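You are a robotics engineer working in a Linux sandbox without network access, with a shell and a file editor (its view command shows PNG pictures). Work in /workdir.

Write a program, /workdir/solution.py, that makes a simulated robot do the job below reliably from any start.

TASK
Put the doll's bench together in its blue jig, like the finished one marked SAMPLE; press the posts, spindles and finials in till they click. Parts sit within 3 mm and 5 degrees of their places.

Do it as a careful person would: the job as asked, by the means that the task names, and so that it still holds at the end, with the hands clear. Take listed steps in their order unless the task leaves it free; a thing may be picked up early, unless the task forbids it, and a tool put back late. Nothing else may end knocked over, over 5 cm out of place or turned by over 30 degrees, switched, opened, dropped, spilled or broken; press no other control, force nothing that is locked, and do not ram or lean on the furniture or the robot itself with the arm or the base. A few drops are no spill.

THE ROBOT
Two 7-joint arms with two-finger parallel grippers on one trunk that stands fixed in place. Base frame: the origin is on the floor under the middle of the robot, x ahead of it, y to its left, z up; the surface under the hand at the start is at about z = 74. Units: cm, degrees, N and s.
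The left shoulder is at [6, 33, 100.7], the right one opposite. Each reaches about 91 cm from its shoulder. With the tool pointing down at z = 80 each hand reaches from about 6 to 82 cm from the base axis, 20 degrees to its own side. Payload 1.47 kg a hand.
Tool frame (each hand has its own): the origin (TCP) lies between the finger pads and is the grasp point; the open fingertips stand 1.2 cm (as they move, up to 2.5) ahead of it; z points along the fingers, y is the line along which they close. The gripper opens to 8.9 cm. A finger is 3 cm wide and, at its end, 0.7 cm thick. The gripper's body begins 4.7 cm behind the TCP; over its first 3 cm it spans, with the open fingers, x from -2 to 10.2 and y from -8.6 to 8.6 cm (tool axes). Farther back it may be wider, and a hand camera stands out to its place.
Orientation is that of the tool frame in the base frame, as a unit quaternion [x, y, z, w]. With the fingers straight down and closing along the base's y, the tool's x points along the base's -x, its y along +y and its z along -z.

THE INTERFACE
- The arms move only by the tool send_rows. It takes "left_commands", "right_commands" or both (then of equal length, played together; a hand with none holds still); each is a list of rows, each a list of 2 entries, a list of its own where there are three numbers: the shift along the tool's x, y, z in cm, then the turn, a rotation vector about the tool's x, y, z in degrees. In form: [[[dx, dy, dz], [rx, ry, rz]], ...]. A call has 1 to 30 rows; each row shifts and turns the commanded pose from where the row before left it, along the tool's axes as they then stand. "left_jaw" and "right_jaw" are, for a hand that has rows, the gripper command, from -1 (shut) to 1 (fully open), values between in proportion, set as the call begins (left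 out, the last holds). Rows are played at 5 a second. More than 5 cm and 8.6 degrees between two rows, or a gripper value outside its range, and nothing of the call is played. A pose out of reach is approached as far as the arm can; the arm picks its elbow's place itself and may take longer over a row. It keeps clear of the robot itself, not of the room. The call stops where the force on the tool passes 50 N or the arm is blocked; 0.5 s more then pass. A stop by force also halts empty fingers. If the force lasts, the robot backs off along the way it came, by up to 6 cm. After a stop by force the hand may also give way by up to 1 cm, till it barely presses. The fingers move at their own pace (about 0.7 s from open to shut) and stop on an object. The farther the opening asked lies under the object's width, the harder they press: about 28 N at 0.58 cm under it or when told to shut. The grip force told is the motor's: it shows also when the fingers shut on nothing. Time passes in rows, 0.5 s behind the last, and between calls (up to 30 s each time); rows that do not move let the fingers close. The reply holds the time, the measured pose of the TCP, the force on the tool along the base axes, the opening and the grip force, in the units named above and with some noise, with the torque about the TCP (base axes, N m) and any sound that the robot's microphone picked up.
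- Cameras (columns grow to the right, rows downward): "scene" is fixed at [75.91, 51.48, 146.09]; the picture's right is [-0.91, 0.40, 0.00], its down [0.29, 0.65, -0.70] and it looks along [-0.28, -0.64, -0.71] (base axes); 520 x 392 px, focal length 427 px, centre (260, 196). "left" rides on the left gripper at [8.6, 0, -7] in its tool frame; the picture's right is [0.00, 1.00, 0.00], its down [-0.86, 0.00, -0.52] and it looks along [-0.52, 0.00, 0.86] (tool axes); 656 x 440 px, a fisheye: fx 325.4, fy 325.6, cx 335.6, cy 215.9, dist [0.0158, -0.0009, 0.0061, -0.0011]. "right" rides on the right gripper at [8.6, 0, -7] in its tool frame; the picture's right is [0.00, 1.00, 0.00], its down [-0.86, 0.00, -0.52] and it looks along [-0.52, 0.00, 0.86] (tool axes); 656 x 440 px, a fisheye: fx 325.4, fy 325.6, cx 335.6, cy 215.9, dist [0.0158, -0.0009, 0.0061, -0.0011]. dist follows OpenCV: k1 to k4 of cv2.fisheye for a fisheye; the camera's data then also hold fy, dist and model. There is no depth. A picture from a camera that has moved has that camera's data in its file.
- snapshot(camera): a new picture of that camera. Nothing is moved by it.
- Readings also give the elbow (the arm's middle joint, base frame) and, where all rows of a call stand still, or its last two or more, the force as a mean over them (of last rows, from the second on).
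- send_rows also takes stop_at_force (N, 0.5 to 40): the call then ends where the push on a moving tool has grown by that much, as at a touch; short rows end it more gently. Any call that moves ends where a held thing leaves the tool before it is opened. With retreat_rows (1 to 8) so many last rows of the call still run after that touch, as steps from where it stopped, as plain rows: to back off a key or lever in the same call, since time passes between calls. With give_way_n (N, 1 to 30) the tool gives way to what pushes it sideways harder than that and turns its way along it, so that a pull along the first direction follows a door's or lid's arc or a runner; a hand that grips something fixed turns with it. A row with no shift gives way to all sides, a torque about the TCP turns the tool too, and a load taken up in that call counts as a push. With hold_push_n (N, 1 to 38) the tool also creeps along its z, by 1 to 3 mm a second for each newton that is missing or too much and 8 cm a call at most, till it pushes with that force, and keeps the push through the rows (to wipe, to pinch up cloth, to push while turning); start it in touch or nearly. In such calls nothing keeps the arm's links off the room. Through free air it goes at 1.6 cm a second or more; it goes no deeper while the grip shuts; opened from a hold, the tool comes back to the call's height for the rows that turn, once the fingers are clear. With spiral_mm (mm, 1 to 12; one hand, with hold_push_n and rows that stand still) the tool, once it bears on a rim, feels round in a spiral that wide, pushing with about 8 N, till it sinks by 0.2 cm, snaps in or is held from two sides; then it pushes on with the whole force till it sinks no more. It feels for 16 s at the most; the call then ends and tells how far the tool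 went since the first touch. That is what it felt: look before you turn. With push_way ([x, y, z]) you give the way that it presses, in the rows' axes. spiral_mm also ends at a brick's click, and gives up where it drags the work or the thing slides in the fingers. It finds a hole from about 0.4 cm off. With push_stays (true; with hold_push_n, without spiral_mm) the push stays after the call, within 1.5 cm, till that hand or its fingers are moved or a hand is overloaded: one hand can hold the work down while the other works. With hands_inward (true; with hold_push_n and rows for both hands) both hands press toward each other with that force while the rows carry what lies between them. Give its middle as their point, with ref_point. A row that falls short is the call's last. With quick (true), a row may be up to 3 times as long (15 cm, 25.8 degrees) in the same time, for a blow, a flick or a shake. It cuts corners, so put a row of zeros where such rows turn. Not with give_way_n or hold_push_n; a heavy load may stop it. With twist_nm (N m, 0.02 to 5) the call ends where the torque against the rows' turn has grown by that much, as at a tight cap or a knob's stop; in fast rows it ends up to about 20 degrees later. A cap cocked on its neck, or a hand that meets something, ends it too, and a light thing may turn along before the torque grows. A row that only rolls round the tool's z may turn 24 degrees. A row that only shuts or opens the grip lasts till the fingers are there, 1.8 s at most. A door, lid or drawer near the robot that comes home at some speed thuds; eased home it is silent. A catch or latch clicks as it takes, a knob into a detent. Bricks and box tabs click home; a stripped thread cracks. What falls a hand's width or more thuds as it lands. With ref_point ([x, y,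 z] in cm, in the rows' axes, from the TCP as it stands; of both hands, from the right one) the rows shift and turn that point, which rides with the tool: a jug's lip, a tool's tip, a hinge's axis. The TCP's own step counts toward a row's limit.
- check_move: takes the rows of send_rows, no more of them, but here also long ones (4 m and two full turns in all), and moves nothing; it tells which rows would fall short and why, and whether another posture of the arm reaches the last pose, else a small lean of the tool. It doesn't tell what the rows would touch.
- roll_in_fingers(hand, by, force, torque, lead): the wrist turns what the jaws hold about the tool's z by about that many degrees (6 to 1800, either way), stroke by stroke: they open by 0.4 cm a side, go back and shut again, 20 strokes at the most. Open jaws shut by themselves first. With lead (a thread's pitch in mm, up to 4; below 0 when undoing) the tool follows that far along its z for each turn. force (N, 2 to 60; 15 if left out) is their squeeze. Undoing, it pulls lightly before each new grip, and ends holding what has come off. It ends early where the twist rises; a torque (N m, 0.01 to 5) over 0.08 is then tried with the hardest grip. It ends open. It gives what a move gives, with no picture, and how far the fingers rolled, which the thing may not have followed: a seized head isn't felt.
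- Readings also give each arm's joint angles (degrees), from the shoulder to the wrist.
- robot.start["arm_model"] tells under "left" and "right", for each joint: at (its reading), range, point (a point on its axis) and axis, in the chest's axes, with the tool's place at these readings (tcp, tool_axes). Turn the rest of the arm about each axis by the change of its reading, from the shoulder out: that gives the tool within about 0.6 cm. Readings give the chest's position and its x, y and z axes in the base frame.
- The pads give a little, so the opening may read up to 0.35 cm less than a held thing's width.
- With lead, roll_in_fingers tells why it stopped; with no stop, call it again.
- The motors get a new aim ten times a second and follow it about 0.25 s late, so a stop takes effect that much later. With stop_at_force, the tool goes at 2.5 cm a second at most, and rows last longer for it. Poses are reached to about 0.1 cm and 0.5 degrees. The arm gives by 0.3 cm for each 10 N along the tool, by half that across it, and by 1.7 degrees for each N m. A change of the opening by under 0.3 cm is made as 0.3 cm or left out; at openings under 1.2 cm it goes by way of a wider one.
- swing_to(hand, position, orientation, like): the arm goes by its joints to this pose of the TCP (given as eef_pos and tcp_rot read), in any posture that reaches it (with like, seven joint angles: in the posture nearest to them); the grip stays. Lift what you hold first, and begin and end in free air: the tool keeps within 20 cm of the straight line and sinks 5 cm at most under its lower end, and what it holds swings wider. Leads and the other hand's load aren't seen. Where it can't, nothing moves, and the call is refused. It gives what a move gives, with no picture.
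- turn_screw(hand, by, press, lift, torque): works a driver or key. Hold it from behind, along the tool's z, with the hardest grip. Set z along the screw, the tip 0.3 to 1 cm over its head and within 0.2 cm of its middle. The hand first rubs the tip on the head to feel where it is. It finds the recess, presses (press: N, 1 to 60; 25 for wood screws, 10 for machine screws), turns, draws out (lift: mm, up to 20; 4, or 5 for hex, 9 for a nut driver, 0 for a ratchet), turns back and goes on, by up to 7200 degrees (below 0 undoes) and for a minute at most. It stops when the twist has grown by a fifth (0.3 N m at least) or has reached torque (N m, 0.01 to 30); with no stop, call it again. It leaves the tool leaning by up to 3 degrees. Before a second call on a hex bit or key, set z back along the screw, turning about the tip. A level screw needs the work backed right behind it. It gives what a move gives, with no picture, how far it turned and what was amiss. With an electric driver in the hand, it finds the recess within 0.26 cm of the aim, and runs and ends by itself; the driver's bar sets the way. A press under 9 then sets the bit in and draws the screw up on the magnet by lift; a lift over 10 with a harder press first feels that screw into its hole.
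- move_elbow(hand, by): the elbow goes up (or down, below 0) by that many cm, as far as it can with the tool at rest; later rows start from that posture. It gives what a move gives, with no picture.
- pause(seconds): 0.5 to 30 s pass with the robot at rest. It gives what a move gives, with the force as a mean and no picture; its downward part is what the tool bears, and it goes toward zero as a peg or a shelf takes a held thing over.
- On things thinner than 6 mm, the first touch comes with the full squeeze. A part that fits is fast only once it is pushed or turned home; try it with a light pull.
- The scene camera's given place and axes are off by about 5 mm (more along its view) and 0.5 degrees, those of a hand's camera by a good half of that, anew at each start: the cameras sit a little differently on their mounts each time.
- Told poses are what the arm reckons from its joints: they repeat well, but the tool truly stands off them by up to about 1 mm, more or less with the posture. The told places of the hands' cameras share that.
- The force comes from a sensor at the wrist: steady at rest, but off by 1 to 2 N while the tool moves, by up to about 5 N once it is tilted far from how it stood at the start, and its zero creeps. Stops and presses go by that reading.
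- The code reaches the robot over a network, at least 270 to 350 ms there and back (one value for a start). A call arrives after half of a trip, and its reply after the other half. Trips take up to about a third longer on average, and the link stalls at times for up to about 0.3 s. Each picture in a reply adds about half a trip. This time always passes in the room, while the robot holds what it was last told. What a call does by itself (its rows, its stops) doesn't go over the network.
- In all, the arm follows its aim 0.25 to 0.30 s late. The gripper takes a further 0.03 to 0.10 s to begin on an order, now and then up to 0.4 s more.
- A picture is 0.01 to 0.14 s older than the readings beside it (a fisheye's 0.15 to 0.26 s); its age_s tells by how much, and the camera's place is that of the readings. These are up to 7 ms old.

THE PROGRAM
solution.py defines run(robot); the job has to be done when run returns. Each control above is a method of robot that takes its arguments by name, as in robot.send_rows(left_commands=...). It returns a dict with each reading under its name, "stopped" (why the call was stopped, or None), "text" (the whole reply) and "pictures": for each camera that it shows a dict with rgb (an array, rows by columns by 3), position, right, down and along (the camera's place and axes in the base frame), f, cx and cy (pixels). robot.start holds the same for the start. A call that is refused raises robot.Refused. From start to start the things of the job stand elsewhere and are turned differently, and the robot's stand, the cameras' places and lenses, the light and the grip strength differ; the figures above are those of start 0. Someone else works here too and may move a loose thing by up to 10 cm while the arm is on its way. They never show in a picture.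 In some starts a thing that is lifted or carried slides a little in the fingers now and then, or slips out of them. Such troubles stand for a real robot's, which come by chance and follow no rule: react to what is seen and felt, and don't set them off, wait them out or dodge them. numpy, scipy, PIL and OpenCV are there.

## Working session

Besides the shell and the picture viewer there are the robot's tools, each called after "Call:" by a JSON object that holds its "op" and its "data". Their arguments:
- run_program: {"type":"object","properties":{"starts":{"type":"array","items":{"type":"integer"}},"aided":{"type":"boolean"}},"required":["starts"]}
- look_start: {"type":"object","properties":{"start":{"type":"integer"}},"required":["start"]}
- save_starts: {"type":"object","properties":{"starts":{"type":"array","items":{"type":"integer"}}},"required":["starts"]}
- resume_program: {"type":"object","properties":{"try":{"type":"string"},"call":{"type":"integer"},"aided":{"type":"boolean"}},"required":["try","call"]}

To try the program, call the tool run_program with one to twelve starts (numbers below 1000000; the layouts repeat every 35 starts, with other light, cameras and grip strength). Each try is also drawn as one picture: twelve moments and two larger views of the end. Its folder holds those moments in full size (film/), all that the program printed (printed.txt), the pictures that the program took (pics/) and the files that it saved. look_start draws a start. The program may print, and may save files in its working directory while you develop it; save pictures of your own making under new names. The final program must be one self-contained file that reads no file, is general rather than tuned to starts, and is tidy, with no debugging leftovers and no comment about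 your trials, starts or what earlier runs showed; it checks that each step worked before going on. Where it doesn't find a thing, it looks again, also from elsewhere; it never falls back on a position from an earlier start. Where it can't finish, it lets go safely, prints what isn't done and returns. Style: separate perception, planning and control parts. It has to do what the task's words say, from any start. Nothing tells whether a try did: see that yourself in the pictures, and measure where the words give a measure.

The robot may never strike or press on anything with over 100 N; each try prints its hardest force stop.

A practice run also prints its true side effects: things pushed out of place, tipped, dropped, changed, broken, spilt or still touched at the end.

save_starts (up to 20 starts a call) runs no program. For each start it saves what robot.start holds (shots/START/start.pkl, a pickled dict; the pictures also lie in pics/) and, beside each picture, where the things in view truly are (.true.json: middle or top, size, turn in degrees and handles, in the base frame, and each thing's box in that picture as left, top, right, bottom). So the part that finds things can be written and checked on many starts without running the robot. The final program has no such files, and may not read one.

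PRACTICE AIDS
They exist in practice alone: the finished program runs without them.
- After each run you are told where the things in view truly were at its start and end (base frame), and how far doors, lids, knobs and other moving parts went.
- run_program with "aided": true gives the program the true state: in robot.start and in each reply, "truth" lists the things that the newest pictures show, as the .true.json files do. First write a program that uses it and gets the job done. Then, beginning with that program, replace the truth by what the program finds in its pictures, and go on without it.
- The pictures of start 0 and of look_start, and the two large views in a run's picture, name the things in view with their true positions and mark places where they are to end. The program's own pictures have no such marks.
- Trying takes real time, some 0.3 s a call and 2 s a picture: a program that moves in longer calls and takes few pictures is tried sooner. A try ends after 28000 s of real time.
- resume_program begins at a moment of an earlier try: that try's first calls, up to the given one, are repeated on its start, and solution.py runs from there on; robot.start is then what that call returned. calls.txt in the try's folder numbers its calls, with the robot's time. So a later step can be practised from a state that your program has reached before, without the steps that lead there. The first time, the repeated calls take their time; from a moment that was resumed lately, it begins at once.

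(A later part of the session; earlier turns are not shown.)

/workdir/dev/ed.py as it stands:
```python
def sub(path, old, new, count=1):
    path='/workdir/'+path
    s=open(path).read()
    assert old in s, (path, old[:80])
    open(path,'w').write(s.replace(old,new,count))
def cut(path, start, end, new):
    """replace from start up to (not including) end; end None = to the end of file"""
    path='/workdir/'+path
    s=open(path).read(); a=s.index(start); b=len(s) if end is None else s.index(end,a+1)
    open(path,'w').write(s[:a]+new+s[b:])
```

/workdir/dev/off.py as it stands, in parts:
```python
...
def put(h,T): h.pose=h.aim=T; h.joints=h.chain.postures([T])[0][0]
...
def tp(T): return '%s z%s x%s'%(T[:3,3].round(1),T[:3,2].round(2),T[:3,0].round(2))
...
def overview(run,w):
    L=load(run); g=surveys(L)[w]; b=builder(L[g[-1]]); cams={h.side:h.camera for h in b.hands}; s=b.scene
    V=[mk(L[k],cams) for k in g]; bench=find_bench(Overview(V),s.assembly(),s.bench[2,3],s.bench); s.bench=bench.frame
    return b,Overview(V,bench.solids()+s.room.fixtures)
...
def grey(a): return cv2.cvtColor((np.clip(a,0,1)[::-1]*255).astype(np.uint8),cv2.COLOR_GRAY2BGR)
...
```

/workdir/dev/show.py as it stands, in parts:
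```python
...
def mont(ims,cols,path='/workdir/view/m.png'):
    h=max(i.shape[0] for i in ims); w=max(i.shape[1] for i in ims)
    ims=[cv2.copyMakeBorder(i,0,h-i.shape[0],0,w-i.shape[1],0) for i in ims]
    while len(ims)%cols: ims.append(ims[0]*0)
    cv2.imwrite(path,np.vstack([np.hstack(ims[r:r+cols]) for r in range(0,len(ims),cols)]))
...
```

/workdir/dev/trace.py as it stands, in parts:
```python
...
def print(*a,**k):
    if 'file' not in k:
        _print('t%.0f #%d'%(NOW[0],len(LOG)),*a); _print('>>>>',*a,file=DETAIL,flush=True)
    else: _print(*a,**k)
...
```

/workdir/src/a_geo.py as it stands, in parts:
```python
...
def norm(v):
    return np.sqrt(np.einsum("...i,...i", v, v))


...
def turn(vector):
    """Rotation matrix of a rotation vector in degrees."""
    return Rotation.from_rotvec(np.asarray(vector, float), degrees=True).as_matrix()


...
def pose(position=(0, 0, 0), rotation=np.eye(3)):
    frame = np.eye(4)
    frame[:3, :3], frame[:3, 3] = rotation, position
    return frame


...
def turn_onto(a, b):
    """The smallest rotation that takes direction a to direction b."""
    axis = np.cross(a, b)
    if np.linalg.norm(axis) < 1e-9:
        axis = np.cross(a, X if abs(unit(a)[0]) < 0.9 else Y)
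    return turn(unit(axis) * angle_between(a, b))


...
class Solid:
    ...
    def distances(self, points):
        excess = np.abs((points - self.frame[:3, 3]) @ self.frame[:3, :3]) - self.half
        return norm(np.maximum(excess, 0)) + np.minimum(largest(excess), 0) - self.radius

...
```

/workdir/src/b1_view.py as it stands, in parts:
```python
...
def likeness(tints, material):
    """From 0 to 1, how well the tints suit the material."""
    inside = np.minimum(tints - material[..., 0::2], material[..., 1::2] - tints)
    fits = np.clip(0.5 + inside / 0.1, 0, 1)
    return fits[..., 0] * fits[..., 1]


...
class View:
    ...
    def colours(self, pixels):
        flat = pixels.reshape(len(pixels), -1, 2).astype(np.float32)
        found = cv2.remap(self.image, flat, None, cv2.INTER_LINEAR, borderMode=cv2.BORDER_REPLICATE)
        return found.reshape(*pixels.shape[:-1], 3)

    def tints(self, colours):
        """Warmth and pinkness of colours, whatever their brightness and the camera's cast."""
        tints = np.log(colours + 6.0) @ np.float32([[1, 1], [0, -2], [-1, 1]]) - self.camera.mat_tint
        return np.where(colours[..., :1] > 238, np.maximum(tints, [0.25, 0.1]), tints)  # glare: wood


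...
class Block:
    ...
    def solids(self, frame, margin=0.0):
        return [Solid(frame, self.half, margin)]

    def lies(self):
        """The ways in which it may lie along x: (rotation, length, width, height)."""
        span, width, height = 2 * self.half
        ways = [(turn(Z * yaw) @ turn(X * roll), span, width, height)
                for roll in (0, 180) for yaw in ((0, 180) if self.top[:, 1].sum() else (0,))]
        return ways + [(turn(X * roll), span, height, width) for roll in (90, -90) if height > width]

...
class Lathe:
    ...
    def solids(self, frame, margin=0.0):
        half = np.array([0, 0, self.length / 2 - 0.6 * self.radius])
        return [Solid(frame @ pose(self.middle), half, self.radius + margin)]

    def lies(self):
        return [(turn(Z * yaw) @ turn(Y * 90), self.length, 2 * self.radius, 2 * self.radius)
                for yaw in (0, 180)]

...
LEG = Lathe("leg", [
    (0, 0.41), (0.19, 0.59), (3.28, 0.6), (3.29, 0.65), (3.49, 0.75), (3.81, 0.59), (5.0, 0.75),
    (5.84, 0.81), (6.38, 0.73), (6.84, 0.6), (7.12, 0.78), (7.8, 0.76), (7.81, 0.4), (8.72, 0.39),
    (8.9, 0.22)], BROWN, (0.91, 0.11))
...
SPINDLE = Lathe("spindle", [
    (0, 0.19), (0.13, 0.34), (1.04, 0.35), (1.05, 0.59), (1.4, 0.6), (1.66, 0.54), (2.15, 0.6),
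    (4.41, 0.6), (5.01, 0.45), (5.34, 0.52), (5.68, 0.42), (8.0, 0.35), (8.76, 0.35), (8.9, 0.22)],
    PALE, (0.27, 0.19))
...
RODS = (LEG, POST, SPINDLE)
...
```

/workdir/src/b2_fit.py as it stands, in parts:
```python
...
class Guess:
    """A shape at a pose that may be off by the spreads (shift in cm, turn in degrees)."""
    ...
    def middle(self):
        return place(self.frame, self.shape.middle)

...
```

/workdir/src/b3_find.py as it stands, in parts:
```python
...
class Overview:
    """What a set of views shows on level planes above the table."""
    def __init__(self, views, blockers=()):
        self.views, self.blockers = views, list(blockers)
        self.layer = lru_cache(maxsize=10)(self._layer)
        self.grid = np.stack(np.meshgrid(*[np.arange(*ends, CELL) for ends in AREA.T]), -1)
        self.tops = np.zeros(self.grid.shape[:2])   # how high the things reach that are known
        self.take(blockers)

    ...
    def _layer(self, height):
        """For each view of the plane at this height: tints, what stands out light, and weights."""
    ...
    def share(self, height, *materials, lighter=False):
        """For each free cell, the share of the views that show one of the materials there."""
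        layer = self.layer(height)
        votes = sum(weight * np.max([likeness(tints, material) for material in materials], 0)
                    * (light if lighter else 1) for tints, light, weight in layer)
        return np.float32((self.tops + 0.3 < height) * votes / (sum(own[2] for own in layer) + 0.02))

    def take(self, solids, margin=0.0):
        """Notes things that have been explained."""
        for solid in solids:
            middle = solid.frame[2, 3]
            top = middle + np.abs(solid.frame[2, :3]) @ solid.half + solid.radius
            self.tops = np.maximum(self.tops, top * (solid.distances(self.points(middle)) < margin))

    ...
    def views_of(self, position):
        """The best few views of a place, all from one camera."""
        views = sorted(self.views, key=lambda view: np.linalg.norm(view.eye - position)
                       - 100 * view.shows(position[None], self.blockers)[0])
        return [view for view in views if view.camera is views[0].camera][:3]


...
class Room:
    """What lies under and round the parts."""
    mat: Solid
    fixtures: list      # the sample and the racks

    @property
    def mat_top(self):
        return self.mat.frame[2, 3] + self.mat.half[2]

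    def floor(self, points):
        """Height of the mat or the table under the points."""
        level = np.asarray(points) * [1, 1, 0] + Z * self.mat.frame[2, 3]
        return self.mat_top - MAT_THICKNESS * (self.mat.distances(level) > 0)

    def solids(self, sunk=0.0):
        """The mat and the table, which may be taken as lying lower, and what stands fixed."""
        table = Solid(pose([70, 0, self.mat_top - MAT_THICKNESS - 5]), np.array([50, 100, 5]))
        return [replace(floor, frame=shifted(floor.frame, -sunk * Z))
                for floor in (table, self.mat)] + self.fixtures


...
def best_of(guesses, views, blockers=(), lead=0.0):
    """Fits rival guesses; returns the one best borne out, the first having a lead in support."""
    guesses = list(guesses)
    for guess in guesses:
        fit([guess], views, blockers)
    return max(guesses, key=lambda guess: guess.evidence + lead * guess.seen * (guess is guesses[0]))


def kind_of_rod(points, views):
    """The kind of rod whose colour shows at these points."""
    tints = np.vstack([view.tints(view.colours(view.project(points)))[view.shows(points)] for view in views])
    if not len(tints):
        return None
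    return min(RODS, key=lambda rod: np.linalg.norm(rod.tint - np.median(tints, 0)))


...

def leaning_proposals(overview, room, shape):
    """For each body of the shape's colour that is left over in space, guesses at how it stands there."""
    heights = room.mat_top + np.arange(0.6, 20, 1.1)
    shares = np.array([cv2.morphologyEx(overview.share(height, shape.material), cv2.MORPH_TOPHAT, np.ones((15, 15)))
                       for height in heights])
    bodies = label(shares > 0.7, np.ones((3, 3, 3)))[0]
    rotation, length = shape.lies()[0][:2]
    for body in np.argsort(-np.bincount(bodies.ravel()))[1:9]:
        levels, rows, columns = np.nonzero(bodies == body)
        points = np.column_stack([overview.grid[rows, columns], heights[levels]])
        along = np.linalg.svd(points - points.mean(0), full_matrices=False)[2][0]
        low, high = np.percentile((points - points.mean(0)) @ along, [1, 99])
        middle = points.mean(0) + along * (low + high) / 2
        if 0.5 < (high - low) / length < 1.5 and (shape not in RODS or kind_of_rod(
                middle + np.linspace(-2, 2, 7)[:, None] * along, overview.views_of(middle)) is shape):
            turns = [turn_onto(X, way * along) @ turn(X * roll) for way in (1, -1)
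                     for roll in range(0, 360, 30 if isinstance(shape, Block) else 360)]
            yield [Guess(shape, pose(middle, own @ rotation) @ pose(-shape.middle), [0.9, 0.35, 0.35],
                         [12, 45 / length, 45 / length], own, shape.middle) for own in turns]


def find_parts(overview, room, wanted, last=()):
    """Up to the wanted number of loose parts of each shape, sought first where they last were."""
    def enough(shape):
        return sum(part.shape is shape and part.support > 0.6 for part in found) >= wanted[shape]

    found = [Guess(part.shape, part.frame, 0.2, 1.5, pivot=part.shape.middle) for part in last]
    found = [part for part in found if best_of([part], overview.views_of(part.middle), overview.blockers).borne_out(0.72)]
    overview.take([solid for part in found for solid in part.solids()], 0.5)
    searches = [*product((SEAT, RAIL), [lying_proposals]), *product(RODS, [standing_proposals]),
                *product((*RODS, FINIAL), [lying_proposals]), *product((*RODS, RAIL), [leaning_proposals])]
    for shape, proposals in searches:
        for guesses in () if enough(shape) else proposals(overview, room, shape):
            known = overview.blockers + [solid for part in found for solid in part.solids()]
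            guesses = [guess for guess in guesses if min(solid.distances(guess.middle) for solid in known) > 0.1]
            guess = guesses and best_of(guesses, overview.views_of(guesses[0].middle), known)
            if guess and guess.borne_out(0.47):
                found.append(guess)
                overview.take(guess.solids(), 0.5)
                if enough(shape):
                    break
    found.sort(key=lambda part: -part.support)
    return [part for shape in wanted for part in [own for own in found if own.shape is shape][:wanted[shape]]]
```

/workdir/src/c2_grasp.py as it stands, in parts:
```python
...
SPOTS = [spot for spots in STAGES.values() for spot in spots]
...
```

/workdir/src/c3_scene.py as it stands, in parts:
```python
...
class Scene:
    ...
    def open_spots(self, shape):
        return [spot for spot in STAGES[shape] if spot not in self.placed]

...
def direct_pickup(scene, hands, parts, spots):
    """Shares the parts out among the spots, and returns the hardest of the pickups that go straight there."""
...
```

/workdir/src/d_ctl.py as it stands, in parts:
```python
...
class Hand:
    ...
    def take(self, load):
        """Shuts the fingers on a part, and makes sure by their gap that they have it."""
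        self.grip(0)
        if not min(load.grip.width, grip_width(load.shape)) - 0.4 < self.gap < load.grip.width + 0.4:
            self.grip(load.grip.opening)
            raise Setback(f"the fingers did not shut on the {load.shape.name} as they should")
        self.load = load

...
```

View /workdir/view/m.png

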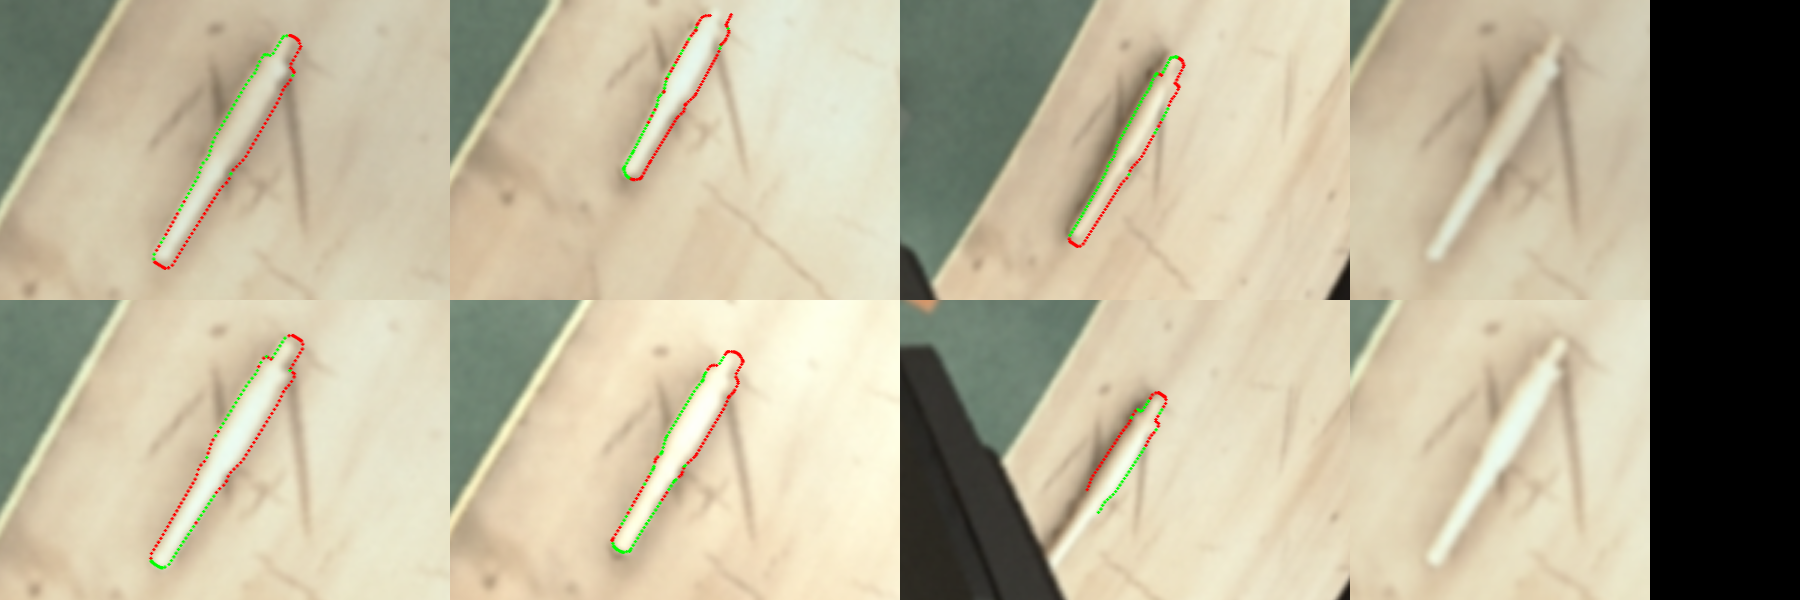

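```bash
cd /workdir/dev && python3 - <<'E'
from ed import *
sub('src/b1_view.py','''        return np.where(colours[..., :1] > 238, np.maximum(tints, [0.25, 0.1]), tints)  # glare: wood
''','''        glare = (colours[..., :1] > 238) | (colours[..., :1] + colours[..., 1:2] > 450)
        return np.where(glare, np.maximum(tints, [0.25, 0.1]), tints)   # only wood is that bright
''')
E
cat > t30.py <<'E'
from off import *
for run,w,p in (('26_80',2,[56.8,24.7,80.1]),('26_86',2,[62.6,-0.7,82.8])):
    b,o=overview(run,w); s=b.scene; room=s.room; shape=LEG
    o.take([x for q in s.loose for x in q.solids()],0.5)
    heights = room.mat_top + np.arange(0.6, 20, 1.1)
    shares = np.array([cv2.morphologyEx(o.share(h, shape.material), cv2.MORPH_TOPHAT, np.ones((15, 15))) for h in heights])
    near=norm(o.grid-p[:2])<4
    print([round(float(x[near].max()),2) for x in shares])
    bodies = label(shares > 0.7, np.ones((3, 3, 3)))[0]; n=np.bincount(bodies.ravel())
    for body in np.argsort(-n)[1:14]:
        l,r,c=np.nonzero(bodies==body); P=np.column_stack([o.grid[r,c],heights[l]]); print(n[body],P.mean(0).round(1),np.ptp(P,axis=0).round(1))
    for G in leaning_proposals(o,room,LEG):
        m=G[0].middle; g=best_of(G,o.views_of(m),o.blockers); print('  ',m.round(1),g.middle.round(1),g.support,g.seen)
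E
OMP_NUM_THREADS=1 python3 t30.py
```

```text
[0.58, 0.55, 0.99, 0.99, 0.99, 0.99, 0.99, 0.99, 0.99, 0.99, 0.99, 0.99, 0.98, 0.98, 0.99, 0.99, 0.98, 0.98]
1818 [ 49.4 -27.5  84.9] [ 3.  18.6 15.4]
1356 [56.6 57.4 91.6] [12.  10.5  8.8]
784 [76.7 58.5 90.2] [16.2 10.2  8.8]
732 [47.4  4.9 92.4] [4.2 8.4 8.8]
672 [ 33.3 -48.8  84.7] [12.9  5.4 18.7]
502 [46.1 18.5 92.7] [5.1 8.7 7.7]
447 [88.5 38.2 92. ] [ 3.9 10.5  5.5]
416 [ 49.4 -39.   91. ] [2.1 7.2 8.8]
383 [54.  23.  89.2] [ 6.   2.4 11. ]
310 [52.8 31.6 90.1] [3.3 5.1 9.9]
258 [ 63.5 -27.1  93.5] [3.3 7.2 2.2]
257 [ 62.9 -10.6  93. ] [5.4 9.  4.4]
249 [26.  -1.7 80. ] [ 0.3 74.1  0. ]
[0.0, 0.0, 0.0, 1.0, 1.0, 1.0, 1.0, 1.0, 1.0, 1.0, 0.99, 0.54, 0.39, 0.46, 0.56, 0.56, 0.99, 0.99]
3412 [47.7 23.1 88.9] [ 3.9 16.5  8.8]
1250 [57.7 58.4 91.8] [9.9 9.3 7.7]
1212 [83.6 -8.3 77.5] [ 5.7 21.   3.3]
1149 [91.  42.1 89.9] [10.5 17.4 11. ]
949 [ 33.4 -47.   86.4] [13.5  5.4 14.3]
831 [91.5 -0.3 88.4] [ 4.5 19.5 16.5]
807 [77.1 58.7 91.1] [14.7  9.3  7.7]
682 [47.9 35.2 92.1] [ 3.6  5.7 11. ]
298 [ 97.4 -12.2  87.4] [ 9.3  4.2 18.7]
247 [53.1 32.2 88. ] [ 3.3  4.2 13.2]
242 [32.3 -1.9 87.7] [ 0.  72.3  0. ]
242 [31.4 -1.9 86.6] [ 0.  72.3  0. ]
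239 [30.5 -1.4 85.5] [ 0.  71.4  0. ]
```

```bash
cd /workdir/dev && cat > t30.py <<'E'
from off import *
def fill(self,height,material):
    layer=self.layer(height)
    votes=sum((w>0.009)*likeness(t,material) for t,_,w in layer)
    return np.float32((self.tops+0.3<height)*votes/(sum(w>0.009 for *_,w in layer)+1))
ims=[]
for run,w,p,shape in (('26_80',2,[56.8,24.7,80.1],LEG),('26_86',2,[62.6,-0.7,82.8],LEG),('26_91',5,[68,-38.7,80],SPINDLE)):
    b,o=overview(run,w); s=b.scene; room=s.room
    o.take([x for q in s.loose for x in q.solids() if q.shape is not SPINDLE or shape is not SPINDLE],0.5)
    heights = room.mat_top + np.arange(0.6, 20, 1.1)
    shares = np.array([cv2.morphologyEx(fill(o,h, shape.material), cv2.MORPH_TOPHAT, np.ones((15, 15))) for h in heights])
    near=norm(o.grid-p[:2])<4
    print([round(float(x[near].max()),2) for x in shares])
    bodies = label(shares > 0.62, np.ones((3, 3, 3)))[0]; n=np.bincount(bodies.ravel())
    for body in np.argsort(-n)[1:9]:
        l,r,c=np.nonzero(bodies==body); P=np.column_stack([o.grid[r,c],heights[l]]); print(n[body],P.mean(0).round(1),np.ptp(P,axis=0).round(1))
    ims+=[grey(shares[3]),grey(shares[7]),grey(shares.max(0))]
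mont(ims,9)
E
OMP_NUM_THREADS=1 python3 t30.py
```

```text
[0.4, 0.33, 0.8, 0.8, 0.75, 0.8, 0.8, 0.8, 0.8, 0.67, 0.67, 0.67, 0.67, 0.5, 0.67, 0.67, 0.5, 0.5]
1069 [ 49.6 -29.9  83.8] [ 2.4 15.6 13.2]
170 [26.  -3.7 80. ] [ 0.  50.7  0. ]
164 [26.9 -2.8 81.1] [ 0.  48.9  0. ]
152 [57.  24.6 80.5] [4.5 1.5 6.6]
120 [27.8  3.8 82.2] [ 0.  35.7  0. ]
81 [28.7 -2.  83.3] [ 0. 24.  0.]
57 [63.6 -5.5 93.9] [2.7 2.1 2.2]
55 [45.5 21.1 89.4] [2.7 2.7 3.3]
[0.0, 0.0, 0.0, 0.83, 0.83, 0.83, 0.83, 0.83, 0.83, 0.83, 0.83, 0.33, 0.2, 0.25, 0.4, 0.4, 0.67, 0.67]
1614 [47.6 26.5 88. ] [ 3.9 11.4  7.7]
1061 [83.7 -7.7 77.4] [ 5.7 20.7  3.3]
421 [48.2 17.3 88.5] [3.3 4.8 6.6]
345 [92.2 -2.8 90.4] [ 2.4  9.9 11. ]
120 [62.5 -0.6 83.5] [1.5 1.5 7.7]
77 [31.4  3.1 86.6] [ 0.  22.8  0. ]
76 [32.3 -1.  87.7] [ 0.  22.5  0. ]
73 [30.5  0.4 85.5] [ 0.  21.6  0. ]
[0.4, 0.83, 0.83, 0.8, 0.8, 0.8, 0.8, 0.8, 0.5, 0.5, 0.67, 0.67, 0.5, 0.5, 0.67, 0.67, 0.67, 0.67]
1512 [67.1 -4.2 91.6] [ 6.9 12.6  8.8]
356 [81.5 -1.5 76.1] [3.6 7.5 1.1]
232 [77.1 13.2 78.2] [4.2 8.7 2.2]
143 [ 62.7 -37.9  88.5] [5.7 6.  5.5]
110 [ 67.9 -38.7  79.2] [1.5 1.5 6.6]
105 [ 76.3 -10.4  75.6] [7.2 1.2 1.1]
92 [ 68.  -34.3  79.1] [1.2 1.5 6.6]
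89 [62.3  2.8 86. ] [4.5 1.8 5.5]
```

View /workdir/view/m.png

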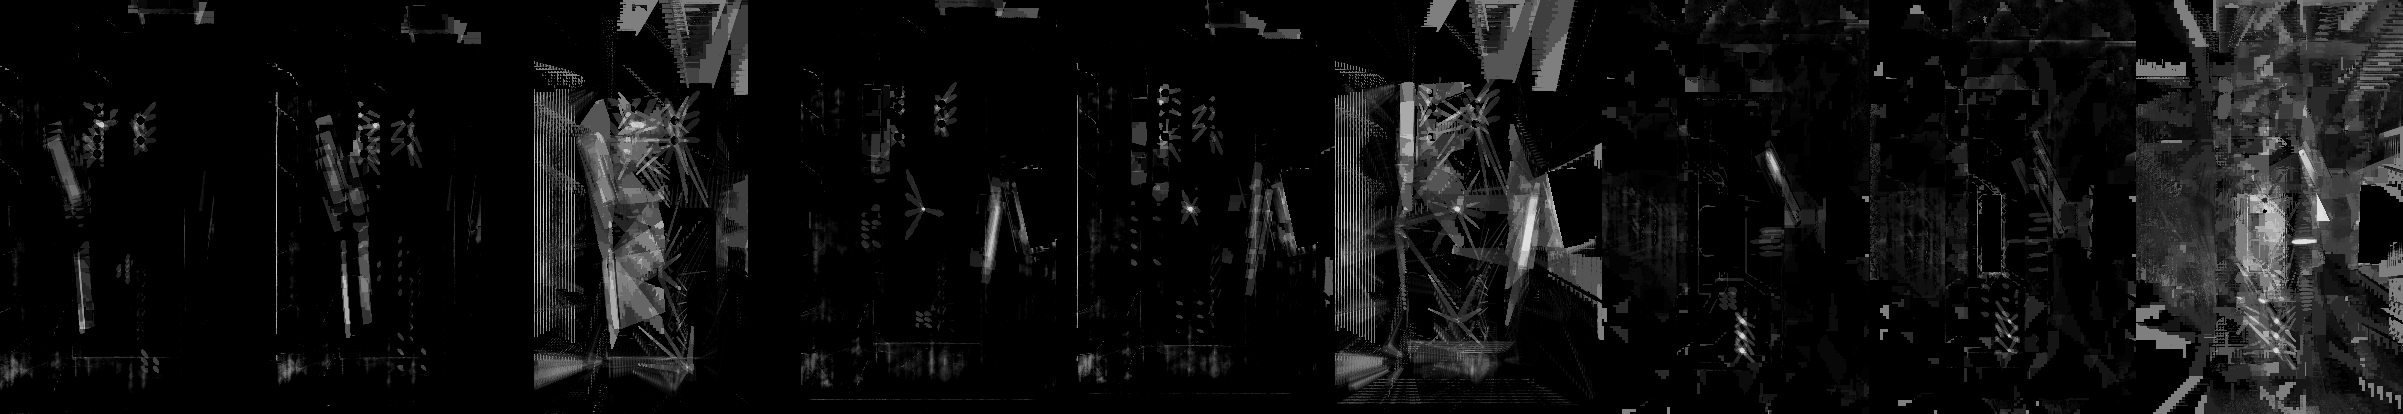

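```bash
cd /workdir/dev && python3 - <<'E'
from ed import *
sub('src/b3_find.py','''        self.layer = lru_cache(maxsize=10)(self._layer)
''','''        self.layer, self.known = lru_cache(maxsize=10)(self._layer), []
''')
sub('src/b3_find.py','''    def take(self, solids, margin=0.0):
        """Notes things that have been explained."""
        for solid in solids:
''','''    def bodies(self, heights, material):
        """The points of each slender body in space that three or more views show in this material."""
        filled = []
        for height in heights:
            votes = [(weight > 0.009, likeness(tints, material)) for tints, _, weight in self._layer(height)]
            share = sum(seen * like for seen, like in votes) / (sum(seen for seen, _ in votes) + 1)
            filled.append(cv2.morphologyEx(np.float32(share), cv2.MORPH_TOPHAT, np.ones((15, 15))) > 0.68)
        numbers = label(filled, np.ones((3, 3, 3)))[0]
        for number in np.flatnonzero(np.bincount(numbers.ravel()) > 25)[1:]:
            levels, rows, columns = np.nonzero(numbers == number)
            yield np.column_stack([self.grid[rows, columns], heights[levels]])

    def take(self, solids, margin=0.0):
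        """Notes things that have been explained."""
        self.known += solids
        for solid in solids:
''')
cut('src/b3_find.py','def leaning_proposals(','def find_parts(','''def leaning_proposals(overview, room, shape):
    """For each body of the shape's colour and length that is left over, guesses at how it stands or leans."""
    rest = Overview(overview.views, [replace(solid, radius=solid.radius + 0.2) for solid in overview.known])
    rotation, length = shape.lies()[0][:2]
    for points in rest.bodies(room.mat_top + np.arange(0.6, 20, 1.1), shape.material):
        along = np.linalg.svd(points - points.mean(0), full_matrices=False)[2][0]
        low, high = np.percentile((points - points.mean(0)) @ along, [1, 99])
        middle = points.mean(0) + along * (low + high) / 2
        if 0.45 < (high - low) / length < 1.4 and (shape not in RODS or kind_of_rod(
                middle + np.linspace(-2, 2, 7)[:, None] * along, rest.views_of(middle)) is shape):
            turns = [turn_onto(X, way * along) @ turn(X * roll) for way in (1, -1)
                     for roll in range(0, 360, 30 if isinstance(shape, Block) else 360)]
            yield [Guess(shape, pose(middle, own @ rotation) @ pose(-shape.middle), [0.9, 0.35, 0.35],
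                         [12, 45 / length, 45 / length], own, shape.middle) for own in turns]


''')
sub('src/b3_find.py','''            known = overview.blockers + [solid for part in found for solid in part.solids()]
            guesses = [guess for guess in guesses if min(solid.distances(guess.middle) for solid in known) > 0.1]
            guess = guesses and best_of(guesses, overview.views_of(guesses[0].middle), known)
''','''            guesses = [guess for guess in guesses
                       if min(solid.distances(guess.middle) for solid in overview.known) > 0.1]
            guess = guesses and best_of(guesses, overview.views_of(guesses[0].middle), overview.known)
''')
E
grep -n "def cut" -A8 ed.py; sed -n '/^def leaning/,$p' ../src/b3_find.py | head -60
(OMP_NUM_THREADS=1 python3 t31.py 26_80:[1,2,3] 26_86:[1,2,3] > ../view/a.txt 2>&1 &) ; OMP_NUM_THREADS=1 python3 t31.py "26_91:[6,7,8,9,10,11]" ; sleep 20; cat ../view/a.txt
```

```text
6:def cut(path, start, end, new):
7-    """replace from start up to (not including) end; end None = to the end of file"""
8-    path='/workdir/'+path
9-    s=open(path).read(); a=s.index(start); b=len(s) if end is None else s.index(end,a+1)
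10-    open(path,'w').write(s[:a]+new+s[b:])
def leaning_proposals(overview, room, shape):
    """For each body of the shape's colour and length that is left over, guesses at how it stands or leans."""
    rest = Overview(overview.views, [replace(solid, radius=solid.radius + 0.2) for solid in overview.known])
    rotation, length = shape.lies()[0][:2]
    for points in rest.bodies(room.mat_top + np.arange(0.6, 20, 1.1), shape.material):
        along = np.linalg.svd(points - points.mean(0), full_matrices=False)[2][0]
        low, high = np.percentile((points - points.mean(0)) @ along, [1, 99])
        middle = points.mean(0) + along * (low + high) / 2
        if 0.45 < (high - low) / length < 1.4 and (shape not in RODS or kind_of_rod(
                middle + np.linspace(-2, 2, 7)[:, None] * along, rest.views_of(middle)) is shape):
            turns = [turn_onto(X, way * along) @ turn(X * roll) for way in (1, -1)
                     for roll in range(0, 360, 30 if isinstance(shape, Block) else 360)]
            yield [Guess(shape, pose(middle, own @ rotation) @ pose(-shape.middle), [0.9, 0.35, 0.35],
                         [12, 45 / length, 45 / length], own, shape.middle) for own in turns]


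def find_parts(overview, room, wanted, last=()):
    """Up to the wanted number of loose parts of each shape, sought first where they last were."""
    def enough(shape):
        return sum(part.shape is shape and part.support > 0.6 for part in found) >= wanted[shape]

    found = [Guess(part.shape, part.frame, 0.2, 1.5, pivot=part.shape.middle) for part in last]
    found = [part for part in found if best_of([part], overview.views_of(part.middle), overview.blockers).borne_out(0.72)]
    overview.take([solid for part in found for solid in part.solids()], 0.5)
    searches = [*product((SEAT, RAIL), [lying_proposals]), *product(RODS, [standing_proposals]),
                *product((*RODS, FINIAL), [lying_proposals]), *product((*RODS, RAIL), [leaning_proposals])]
    for shape, proposals in searches:
        for guesses in () if enough(shape) else proposals(overview, room, shape):
            guesses = [guess for guess in guesses
                       if min(solid.distances(guess.middle) for solid in overview.known) > 0.1]
            guess = guesses and best_of(guesses, overview.views_of(guesses[0].middle), overview.known)
            if guess and guess.borne_out(0.47):
                found.append(guess)
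                overview.take(guess.solids(), 0.5)
                if enough(shape):
                    break
    found.sort(key=lambda part: -part.support)
    return [part for shape in wanted for part in [own for own in found if own.shape is shape][:wanted[shape]]]
26_91 6 t1 missing 0
    spindle [42.4  6.  74.8] tilt 89 sup 0.78 [([42.4, 6.0, 74.6], 90)]
26_91 7 t5 missing 0
    spindle [42.5  5.8 74.7] tilt 90 sup 0.62 [([42.4, 6.0, 74.6], 90)]
26_91 8 t5 missing 0
    spindle [42.5  5.9 74.7] tilt 89 sup 0.81 [([42.4, 6.0, 74.6], 90)]
26_91 9 t3 missing 0
    spindle [ 94.4 -17.1  79.5] tilt 0 sup 0.68 [([80.2, 6.7, 76.3], 0)]
26_91 10 t5 missing 0
    spindle [42.4  5.9 74.6] tilt 89 sup 0.92 [([42.4, 6.0, 74.6], 90)]
26_91 11 t0 missing 0
    spindle [91.  -6.  77.7] tilt 90 sup 0.68 [([80.2, 6.7, 76.3], 0)]
26_80 1 t14 missing 0
    leg [56.8 24.6 80.1] tilt 28 sup 0.96 [([56.8, 24.7, 80.1], 28)]
26_80 2 t16 missing 0
    leg [56.9 24.6 80.1] tilt 28 sup 0.99 [([56.8, 24.7, 80.1], 28)]
26_80 3 t14 missing 0
    leg [56.9 24.6 80.2] tilt 28 sup 0.94 [([56.9, 24.7, 80.1], 28)]
26_86 1 t14 missing 0
    leg [62.6 -0.7 82.9] tilt 0 sup 0.97 [([62.6, -0.7, 82.8], 0)]
```

```bash
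cd /workdir/dev && python3 - <<'E'
from ed import *
sub('src/b3_find.py','''    fixtures: list      # the sample and the racks
''','''    fixtures: list      # the sample, beginning with its board, and the racks

    @property
    def sample(self):
        """All the space over the sample's board."""
        return replace(self.fixtures[0], half=self.fixtures[0].half + 18 * Z)
''')
sub('src/b3_find.py','''    overview.take([solid for part in found for solid in part.solids()], 0.5)
''','''    overview.take([room.sample] + [solid for part in found for solid in part.solids()], 0.5)
''')
E
cat t23.py; cat > t32.py <<'E'
from off import *
for run,w in (('26_80',2),('26_86',2)):
    b,o=overview(run,w); s=b.scene
    for h in b.hands: put(h,h.rest); h.gap=8.9
    s.loose=find_parts(o,s.room,Counter(x.shape for x in SPOTS if x not in s.placed),s.loose)
    p=direct_pickup(s,b.hands,[q for q in s.loose if q.shape is LEG],s.open_spots(LEG)); print(p.cost,p.part.middle,tp(p.tool))
E
(OMP_NUM_THREADS=1 python3 t32.py > ../view/a.txt 2>&1;  OMP_NUM_THREADS=1 python3 t31.py "26_91:[9,12]" "26_78:[1,2,3,4]" "26_85:[1,2,3]" >> ../view/a.txt 2>&1) & OMP_NUM_THREADS=1 python3 t23.py 26_78 26_80 26_85 26_86 26_91 26_92 24_46 24_47 24_52 24_57 24_64 24_68; wait; cat ../view/a.txt
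```

```text
# find parts in the recorded first surveys and compare with the truth
from off import *
import sys
def tru(s): return truth(int(s)%35)
for run in sys.argv[1:]:
    L=load(run); n=next(i for i,e in enumerate(L) if e['tag']!='survey'); e=next(x for x in L if x['tag'] not in('survey','calib'))
    b=builder(e); cams={h.side:h.camera for h in b.hands}; V=[mk(x,cams) for x in L[:n]]; t=time.time()
    jig=find_bench(Overview(V),Group([(JIG,pose())]),76.7); b.scene.placed=[]
    b.lookout.map_room(jig,V,Counter(x.shape for x in SPOTS)); s=b.scene; T=tru(run.split('_')[1])
    errs=[min(norm(p.middle-t['centre']) for t in T) for p in s.loose]
    print(run,'t%.0f'%(time.time()-t),len(s.loose),'worst %.2f'%max(errs),'least sup %.2f'%min(p.support for p in s.loose),[(r.frame[:2,3].round(1).tolist(),(2*r.half).round(1).tolist()) for r in s.room.fixtures if r.half[2]<5],flush=True)
26_78 t26 15 worst 0.40 least sup 0.55 [([92.1, 6.6], [26.4, 10.4, 3.2]), ([87.3, 6.5], [12.0, 1.2, 3.8]), ([68.0, -24.3], [19.6, 2.0, 1.2]), ([55.1, 27.5], [16.2, 2.5, 1.5]), ([68.0, 27.9], [8.1, 2.0, 1.2]), ([55.1, -22.6], [8.1, 2.0, 1.2])]
26_80 t4 15 worst 0.20 least sup 0.72 [([97.0, -1.2], [26.4, 10.4, 3.2]), ([92.2, -0.6], [12.0, 1.2, 3.8]), ([68.0, -29.3], [19.6, 2.0, 1.2]), ([55.0, 22.5], [16.2, 2.5, 1.5]), ([55.0, -28.0], [8.1, 2.0, 1.2]), ([68.0, 22.9], [8.1, 2.0, 1.2])]
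26_85 t3 15 worst 0.15 least sup 0.73 [([95.7, 1.3], [26.4, 10.4, 3.2]), ([91.0, -0.0], [12.0, 1.2, 3.8]), ([68.0, -24.4], [19.6, 2.0, 1.2]), ([55.1, 27.6], [16.2, 2.5, 1.5]), ([68.1, 28.0], [8.1, 2.0, 1.2]), ([55.1, -23.0], [8.1, 2.0, 1.2])]
26_86 t3 15 worst 0.14 least sup 0.74 [([95.1, -0.4], [26.4, 10.4, 3.2]), ([90.4, -1.4], [12.0, 1.2, 3.8]), ([67.9, -24.4], [19.6, 2.0, 1.2]), ([55.0, 27.6], [16.2, 2.5, 1.5]), ([68.0, 28.0], [8.1, 2.0, 1.2]), ([54.9, -23.0], [8.1, 2.0, 1.2])]
26_91 t3 15 worst 0.49 least sup 0.70 [([96.0, -5.3], [26.4, 10.4, 3.2]), ([91.2, -5.1], [12.0, 1.2, 3.8]), ([67.9, -34.2], [19.6, 2.0, 1.2]), ([55.1, 17.6], [16.2, 2.5, 1.5]), ([68.1, 18.0], [8.1, 2.0, 1.2]), ([55.0, -32.9], [8.1, 2.0, 1.2])]
26_92 t5 15 worst 0.37 least sup 0.63 [([99.6, 9.1], [26.4, 10.4, 3.2]), ([94.8, 9.3], [12.0, 1.2, 3.8]), ([73.0, -19.2], [19.6, 2.0, 1.2]), ([60.0, 32.6], [16.2, 2.5, 1.5]), ([73.0, 32.9], [8.1, 2.0, 1.2]), ([60.0, -18.0], [8.1, 2.0, 1.2])]
24_46 t5 15 worst 0.11 least sup 0.67 [([91.9, 4.6], [26.4, 10.4, 3.2]), ([87.2, 3.5], [12.0, 1.2, 3.8]), ([67.9, -24.3], [19.6, 2.0, 1.2]), ([55.0, 27.5], [16.2, 2.5, 1.5]), ([68.0, 27.9], [8.1, 2.0, 1.2]), ([54.9, -23.0], [8.1, 2.0, 1.2])]
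24_47 t5 15 worst 0.21 least sup 0.76 [([99.3, -6.6], [26.4, 10.4, 3.2]), ([94.5, -6.2], [12.0, 1.2, 3.8]), ([73.0, -34.3], [19.6, 2.0, 1.2]), ([60.1, 17.5], [16.2, 2.5, 1.5]), ([60.1, -33.0], [8.1, 2.0, 1.2]), ([73.0, 17.9], [8.1, 2.0, 1.2])]
24_52 t3 15 worst 0.12 least sup 0.75 [([97.1, 11.3], [26.4, 10.4, 3.2]), ([92.5, 12.5], [12.0, 1.2, 3.8]), ([72.9, -19.3], [19.6, 2.0, 1.2]), ([60.0, 32.6], [16.2, 2.5, 1.5]), ([73.0, 33.0], [8.1, 2.0, 1.2]), ([59.9, -18.0], [8.1, 2.0, 1.2])]
24_57 t5 15 worst 0.29 least sup 0.73 [([73.0, -19.4], [19.6, 2.0, 1.2]), ([60.0, 32.6], [16.2, 2.5, 1.5]), ([73.0, 33.0], [8.1, 2.0, 1.2]), ([60.0, -18.1], [8.1, 2.0, 1.2])]
24_64 t5 15 worst 0.13 least sup 0.66 [([96.4, 1.1], [26.4, 10.4, 3.2]), ([91.6, 0.3], [12.0, 1.2, 3.8]), ([68.0, -24.3], [19.6, 2.0, 1.2]), ([55.0, 27.6], [16.2, 2.5, 1.5]), ([55.0, -23.0], [8.1, 2.0, 1.2]), ([68.0, 27.9], [8.1, 2.0, 1.2])]
24_68 t4 15 worst 0.15 least sup 0.65 [([91.0, 15.7], [26.4, 10.4, 3.2]), ([86.4, 14.3], [12.0, 1.2, 3.8]), ([67.9, -14.3], [19.6, 2.0, 1.2]), ([55.0, 37.6], [16.2, 2.5, 1.5]), ([68.0, 38.1], [8.1, 2.0, 1.2]), ([54.9, -13.0], [8.1, 2.0, 1.2])]
1.513134094941054 [54.97 20.31 79.54] [54.7 19.8 84.1] z[ 0.21  0.36 -0.91] x[0.45 0.79 0.42]
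0.8324800726094568 [54.99 29.75 79.5 ] [55.6 29.7 84. ] z[-0.42  0.   -0.91] x[ 0.91  0.   -0.42]
26_86 2 t14 missing 1
26_86 3 t14 missing 0
    leg [62.6 -0.7 82.9] tilt 0 sup 0.99 [([62.6, -0.7, 82.8], 0)]
26_91 9 t21 missing 0
    spindle [42.5  5.9 74.7] tilt 90 sup 0.58 [([42.4, 6.0, 74.6], 90)]
26_91 12 t4 missing 0
    spindle [42.4  5.9 74.8] tilt 90 sup 0.91 [([42.4, 6.0, 74.6], 90)]
26_78 1 t26 missing 0
    spindle [ 68.2 -29.   79.5] tilt 0 sup 0.64 [([68.0, -28.7, 79.6], 0)]
26_78 2 t31 missing 1
Traceback (most recent call last):
  File "/workdir/dev/t31.py", line 11, in <module>
    V=[mk(L[k],cams) for k in g]; bench=find_bench(Overview(V),s.assembly(),s.bench[2,3],s.bench); s.bench=bench.frame
                                                                                                           ^^^^^^^^^^^
AttributeError: 'NoneType' object has no attribute 'frame'
```

```bash
cd /workdir && grep -v '^      ' runs/026_start78/detail.txt | awk '/^STEP 8 /{f=1} f' | grep -v '^  miss\|^  lower\|^  push' | cut -c1-250 | head -44;  grep -v '^      ' runs/026_start78/detail.txt | awk '/HARNESS drops crest/{f=1} f' | grep -v '^  miss\|^  lower\|^  push' | cut -c1-250 | head -40
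```

```text
STEP 8 t394.1
  watch True lean 25 ray [ 22. -12.  -2.]
  measure views 2 base 0.92 n272 [62.54  1.96 76.65] yaw -90.0 tilt 0.0 part 0.86 n256 rel [-0.11 -0.06  4.87] yaw -29.4 tilt 0.3 rival 0 ['0.86', '0.88']
  measure views 2 base 0.92 n256 [62.49  1.95 76.67] yaw -90.0 tilt 0.1 part 0.83 n259 rel [-0.07 -0.05  3.37] yaw -29.4 tilt 0.3 rival 0 ['0.83', '0.83']
  judge views 2 base 0.90 n265 [62.49  1.95 76.65] yaw -90.0 tilt 0.1 part 0.90 n198 rel [-0.01 -0.01  0.03] yaw 0.0 tilt 0.2 rival 0 ['0.90', '0.18']
STEP 9 t429.9
PICK t430 ('leg', 'left', array([55. , 29.7, 79.5]), 'cost 0.9 lean 10', 0)
  refit recheck moved [ 0.13  0.01 -0.02] turn 0.5 sup 0.99 n106
STEP 10 t455.6
  watch True lean 10 ray [ 22. -12.  -2.]
  measure views 2 base 0.84 n241 [62.52  1.94 76.66] yaw -89.9 tilt 0.1 part 0.89 n249 rel [-0.03 -0.2   4.86] yaw -60.1 tilt 0.7 rival 0 ['0.89', '0.89']
  measure views 2 base 0.84 n227 [62.56  1.96 76.7 ] yaw -89.9 tilt 0.1 part 0.88 n246 rel [0.05 0.05 3.31] yaw -60.1 tilt 0.3 rival 0 ['0.88', '0.87']
  judge views 2 base 0.86 n225 [62.55  1.92 76.67] yaw -89.9 tilt 0.1 part 0.85 n186 rel [ 0.01 -0.01  0.06] yaw 0.0 tilt 0.3 rival 0 ['0.85', '0.24']
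STEP 11 t484.7
STEP 12 t484.7
PICK t485 ('seat', 'left', array([45.5,  8.3, 75.6]), 'cost 1.5 lean 6', 4)
  refit study moved [-0.05  0.04 -0.08] turn 0.3 sup 0.96 n446
PICK t507 ('seat', 'left', array([45.4,  8.4, 75.5]), 'cost 1.5 lean 6', 4)
  refit recheck moved [-0. -0. -0.] turn 0.0 sup 0.00 n166
>>>> Setback: the seat is no longer where it was seen
SURVEY jig [62.63  1.96 76.61] yaw -90.2 tilt 0.6 mat [64.4  2.2] [83.1 32.1] racks [([92.0, 7.0], [26.4, 10.4]), ([92.0, 7.0], [23.4, 6.2]), ([68.0, -24.0], [19.6, 2.0]), ([55.0, 28.0], [16.2, 2.5]), ([68.0, 28.0], [8.1, 2.0]), ([55.0, -23.0], [8.1,
    seat [40.7 11.9 75.4] 0.98 | post [68.  30.8 79.6] 0.74 | post [68.  24.9 79.5] 0.64 | spin [ 68.  -15.4  79.6] 0.89 | spin [ 68.  -33.3  79.6] 0.72 | spin [ 68.2 -29.   79.4] 0.64 | spin [ 68.1 -24.3  79.4] 0.58 | spin [ 68.1 -19.9  79.4] 0.54 |
STEP 13 t566.4
PICK t566 ('seat', 'right', array([40.7, 11.9, 75.4]), 'cost 1.8 lean 4', 4)
  refit study moved [-0.05  0.07 -0.17] turn 0.4 sup 0.98 n475
PICK t595 ('seat', 'right', array([40.6, 11.9, 75.2]), 'cost 1.8 lean 4', 4)
  refit recheck moved [ 0.01 -0.04  0.02] turn 0.0 sup 0.92 n173
STEP 14 t608.9
>>>> HARNESS drops seat at [62.7  2.  90. ]
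>>>> Setback: the seat slipped out of the fingers
SURVEY jig [62.55  1.95 76.69] yaw -89.9 tilt 0.5 mat [64.4  2.2] [83.1 32.1] racks [([92.0, 7.0], [26.4, 10.4]), ([92.0, 7.0], [23.4, 6.2]), ([68.0, -24.0], [19.6, 2.0]), ([55.0, 28.0], [16.2, 2.5]), ([68.0, 28.0], [8.1, 2.0]), ([55.0, -23.0], [8.1,
    post [68.  31.  79.5] 0.96 | post [68.1 25.  79.5] 0.95 | spin [ 68.  -24.3  79.6] 0.76 | spin [ 68.1 -28.7  79.5] 0.69 | spin [ 68.1 -33.1  79.5] 0.65 | spin [ 68.1 -15.5  79.4] 0.58 | spin [ 68.1 -19.8  79.4] 0.58 | cres [79.4  8.3 76.3] 0.95 |
SURVEY jig [62.55  1.96 76.72] yaw -89.9 tilt 0.6 mat [64.4  2.2] [83.1 32.1] racks [([92.0, 7.0], [26.4, 10.4]), ([92.0, 7.0], [23.4, 6.2]), ([68.0, -24.0], [19.6, 2.0]), ([55.0, 28.0], [16.2, 2.5]), ([68.0, 28.0], [8.1, 2.0]), ([55.0, -23.0], [8.1,
    seat [62.6  2.1 84.6] 0.95 | post [68.  30.9 79.6] 0.98 | post [68.1 24.9 79.6] 0.95 | spin [ 68.1 -33.1  79.4] 0.96 | spin [ 68.1 -28.7  79.6] 0.95 | spin [ 68.1 -15.5  79.5] 0.94 | spin [ 68.1 -24.3  79.6] 0.90 | spin [ 68.1 -19.9  79.5] 0.88 |
STEP 15 t731.5
PICK t732 ('seat', 'left', array([62.6,  2.1, 84.6]), 'cost 2.0 lean 4', 4)
  refit study moved [-0.02  0.05  0.02] turn 0.1 sup 0.95 n371
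PICK t750 ('seat', 'left', array([62.5,  2.1, 84.6]), 'cost 2.0 lean 4', 4)
  refit recheck moved [-0.   -0.03 -0.02] turn 0.1 sup 0.92 n164
STEP 16 t767.0
  watch True lean 1 ray [27. -7. -2.]
  measure views 2 base 0.90 n480 [62.57  1.92 76.68] yaw -90.1 tilt 0.1 part 0.88 n187 rel [-0.09 -0.09  3.05] yaw 0.0 tilt 0.6 rival 0 ['0.88', '0.87']
  measure views 2 base 0.94 n422 [62.54  1.85 76.67] yaw -90.1 tilt 0.1 part 0.77 n198 rel [ 0.01 -0.01  1.11] yaw 0.1 tilt 0.2 rival 0 ['0.77', '0.76']
  judge views 2 base 0.89 n361 [62.54  1.91 76.67] yaw -90.3 tilt 0.1 part 0.93 n256 rel [ 0.01 -0.    0.01] yaw 0.4 tilt 0.1 rival 0 ['0.93', '0.93']
>>>> HARNESS drops crest rail at [58.8  4.5 95.8]
>>>> Setback: the crest rail slipped out of the fingers
SURVEY jig [62.55  1.91 76.73] yaw -89.8 tilt 0.3 mat [64.4  2.2] [83.1 32.1] racks [([92.0, 7.0], [26.4, 10.4]), ([92.0, 7.0], [23.4, 6.2]), ([68.0, -24.0], [19.6, 2.0]), ([55.0, 28.0], [16.2, 2.5]), ([68.0, 28.0], [8.1, 2.0]), ([55.0, -23.0], [8.1,
    cres [58.4  4.6 79.7] 0.97 | fini [42.5 -5.7 74.6] 0.86 | fini [ 57.7 -30.5  75.6] 0.73
STEP 49 t1634.0
  refit study moved [-0.04 -0.01 -0.03] turn 0.4 sup 0.99 n211
SHOVE crest rail [58.4  4.6 79.7] left cost 12.1 lean 40 [56.8 -8.8 80.9] [-0.2  9.6  0. ]
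SURVEY jig [62.63  1.93 76.68] yaw -90.3 tilt 0.4 mat [64.4  2.2] [83.1 32.1] racks [([92.0, 7.0], [26.4, 10.4]), ([92.0, 7.0], [23.4, 6.2]), ([68.0, -24.0], [19.6, 2.0]), ([55.0, 28.0], [16.2, 2.5]), ([68.0, 28.0], [8.1, 2.0]), ([55.0, -23.0], [8.1,
    cres [56.5 13.7 76.6] 0.98 | fini [42.4 -5.6 74.6] 0.89 | fini [ 57.8 -30.6  75.5] 0.77
STEP 50 t1733.4
PICK t1733 ('crest rail', 'left', array([56.5, 13.7, 76.6]), 'cost 4.3 lean 17', None)
  refit study moved [-0.07  0.05  0.04] turn 0.7 sup 0.95 n402
PICK t1768 ('crest rail', 'left', array([56.5, 13.8, 76.7]), 'cost 4.3 lean 17', None)
  refit recheck moved [-0.01 -0.01  0.01] turn 0.1 sup 0.99 n70
STEP 51 t1789.3
HANDOVER 0.3 [ 50.   0. 104.] yaw -60.0 tilt 30.0
  refit follow moved [ 0.23  0.02 -0.07] turn 0.9 sup 0.93 n80
STEP 52 t1818.8
>>>> Setback: the left hand found no way back
STEP 53 t1872.9
  watch True lean 30 ray [27.  7. -2.]
  measure views 2 base 0.84 n1073 [62.58  1.94 76.66] yaw -90.3 tilt 0.1 part 0.90 n131 rel [ 0.02 -0.01  2.99] yaw 179.5 tilt 0.8 rival 0 ['0.90', '0.89']
  measure views 2 base 0.89 n1075 [62.6   1.94 76.62] yaw -90.3 tilt 0.1 part 0.86 n138 rel [0.02 0.05 1.27] yaw -179.9 tilt 0.2 rival 0 ['0.86', '0.86']
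  judge views 2 base 0.89 n884 [62.59  1.98 76.65] yaw -90.3 tilt 0.1 part 0.78 n165 rel [ 0.01  0.01 -0.01] yaw 0.0 tilt 0.1 rival 0 ['0.78', '0.81']
STEP 54 t1911.8
STEP 55 t1911.8
PICK t1912 ('finial', 'right', array([42.4, -5.6, 74.6]), 'cost 1.0 lean 0', 13)
  refit study moved [-0.04 -0.06  0.08] turn 0.8 sup 0.97 n158
PICK t1932 ('finial', 'right', array([42.4, -5.7, 74.7]), 'cost 1.0 lean 0', 13)
  refit recheck moved [-0.05  0.02 -0.  ] turn 0.2 sup 1.00 n74
STEP 56 t1950.0
  watch True lean 90 ray [ 17.  17. -10.]
  measure views 2 base 0.92 n776 [62.56  1.95 76.54] yaw -90.1 tilt 0.3 part 0.83 n77 rel [0.13 0.03 2.94] yaw 59.8 tilt 0.8 rival 0 ['0.83', '0.82']
  measure views 2 base 0.92 n847 [62.56  2.   76.57] yaw -90.1 tilt 0.2 part 0.73 n64 rel [ 0.   -0.    1.02] yaw 60.0 tilt 0.2 rival 0 ['0.73', '0.76']
  judge views 2 base 0.93 n746 [62.55  2.02 76.57] yaw -90.1 tilt 0.3 part 1.00 n122 rel [-0.02  0.01  0.11] yaw -0.1 tilt 0.2 rival 0 ['1.00', '0.98']
STEP 57 t1982.6
PRESS t1983 left cost 1.2 lean 0 15
>>>> Setback: the right hand found no way back
SURVEY jig [62.6   1.88 76.73] yaw -90.1 tilt 0.1 mat [64.4  2.2] [83.1 32.1] racks [([92.0, 7.0], [26.4, 10.4]), ([92.0, 7.0], [23.4, 6.2]), ([68.0, -24.0], [19.6, 2.0]), ([55.0, 28.0], [16.2, 2.5]), ([68.0, 28.0], [8.1, 2.0]), ([55.0, -23.0], [8.1,
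    fini [ 57.7 -30.5  75.6] 0.85
```

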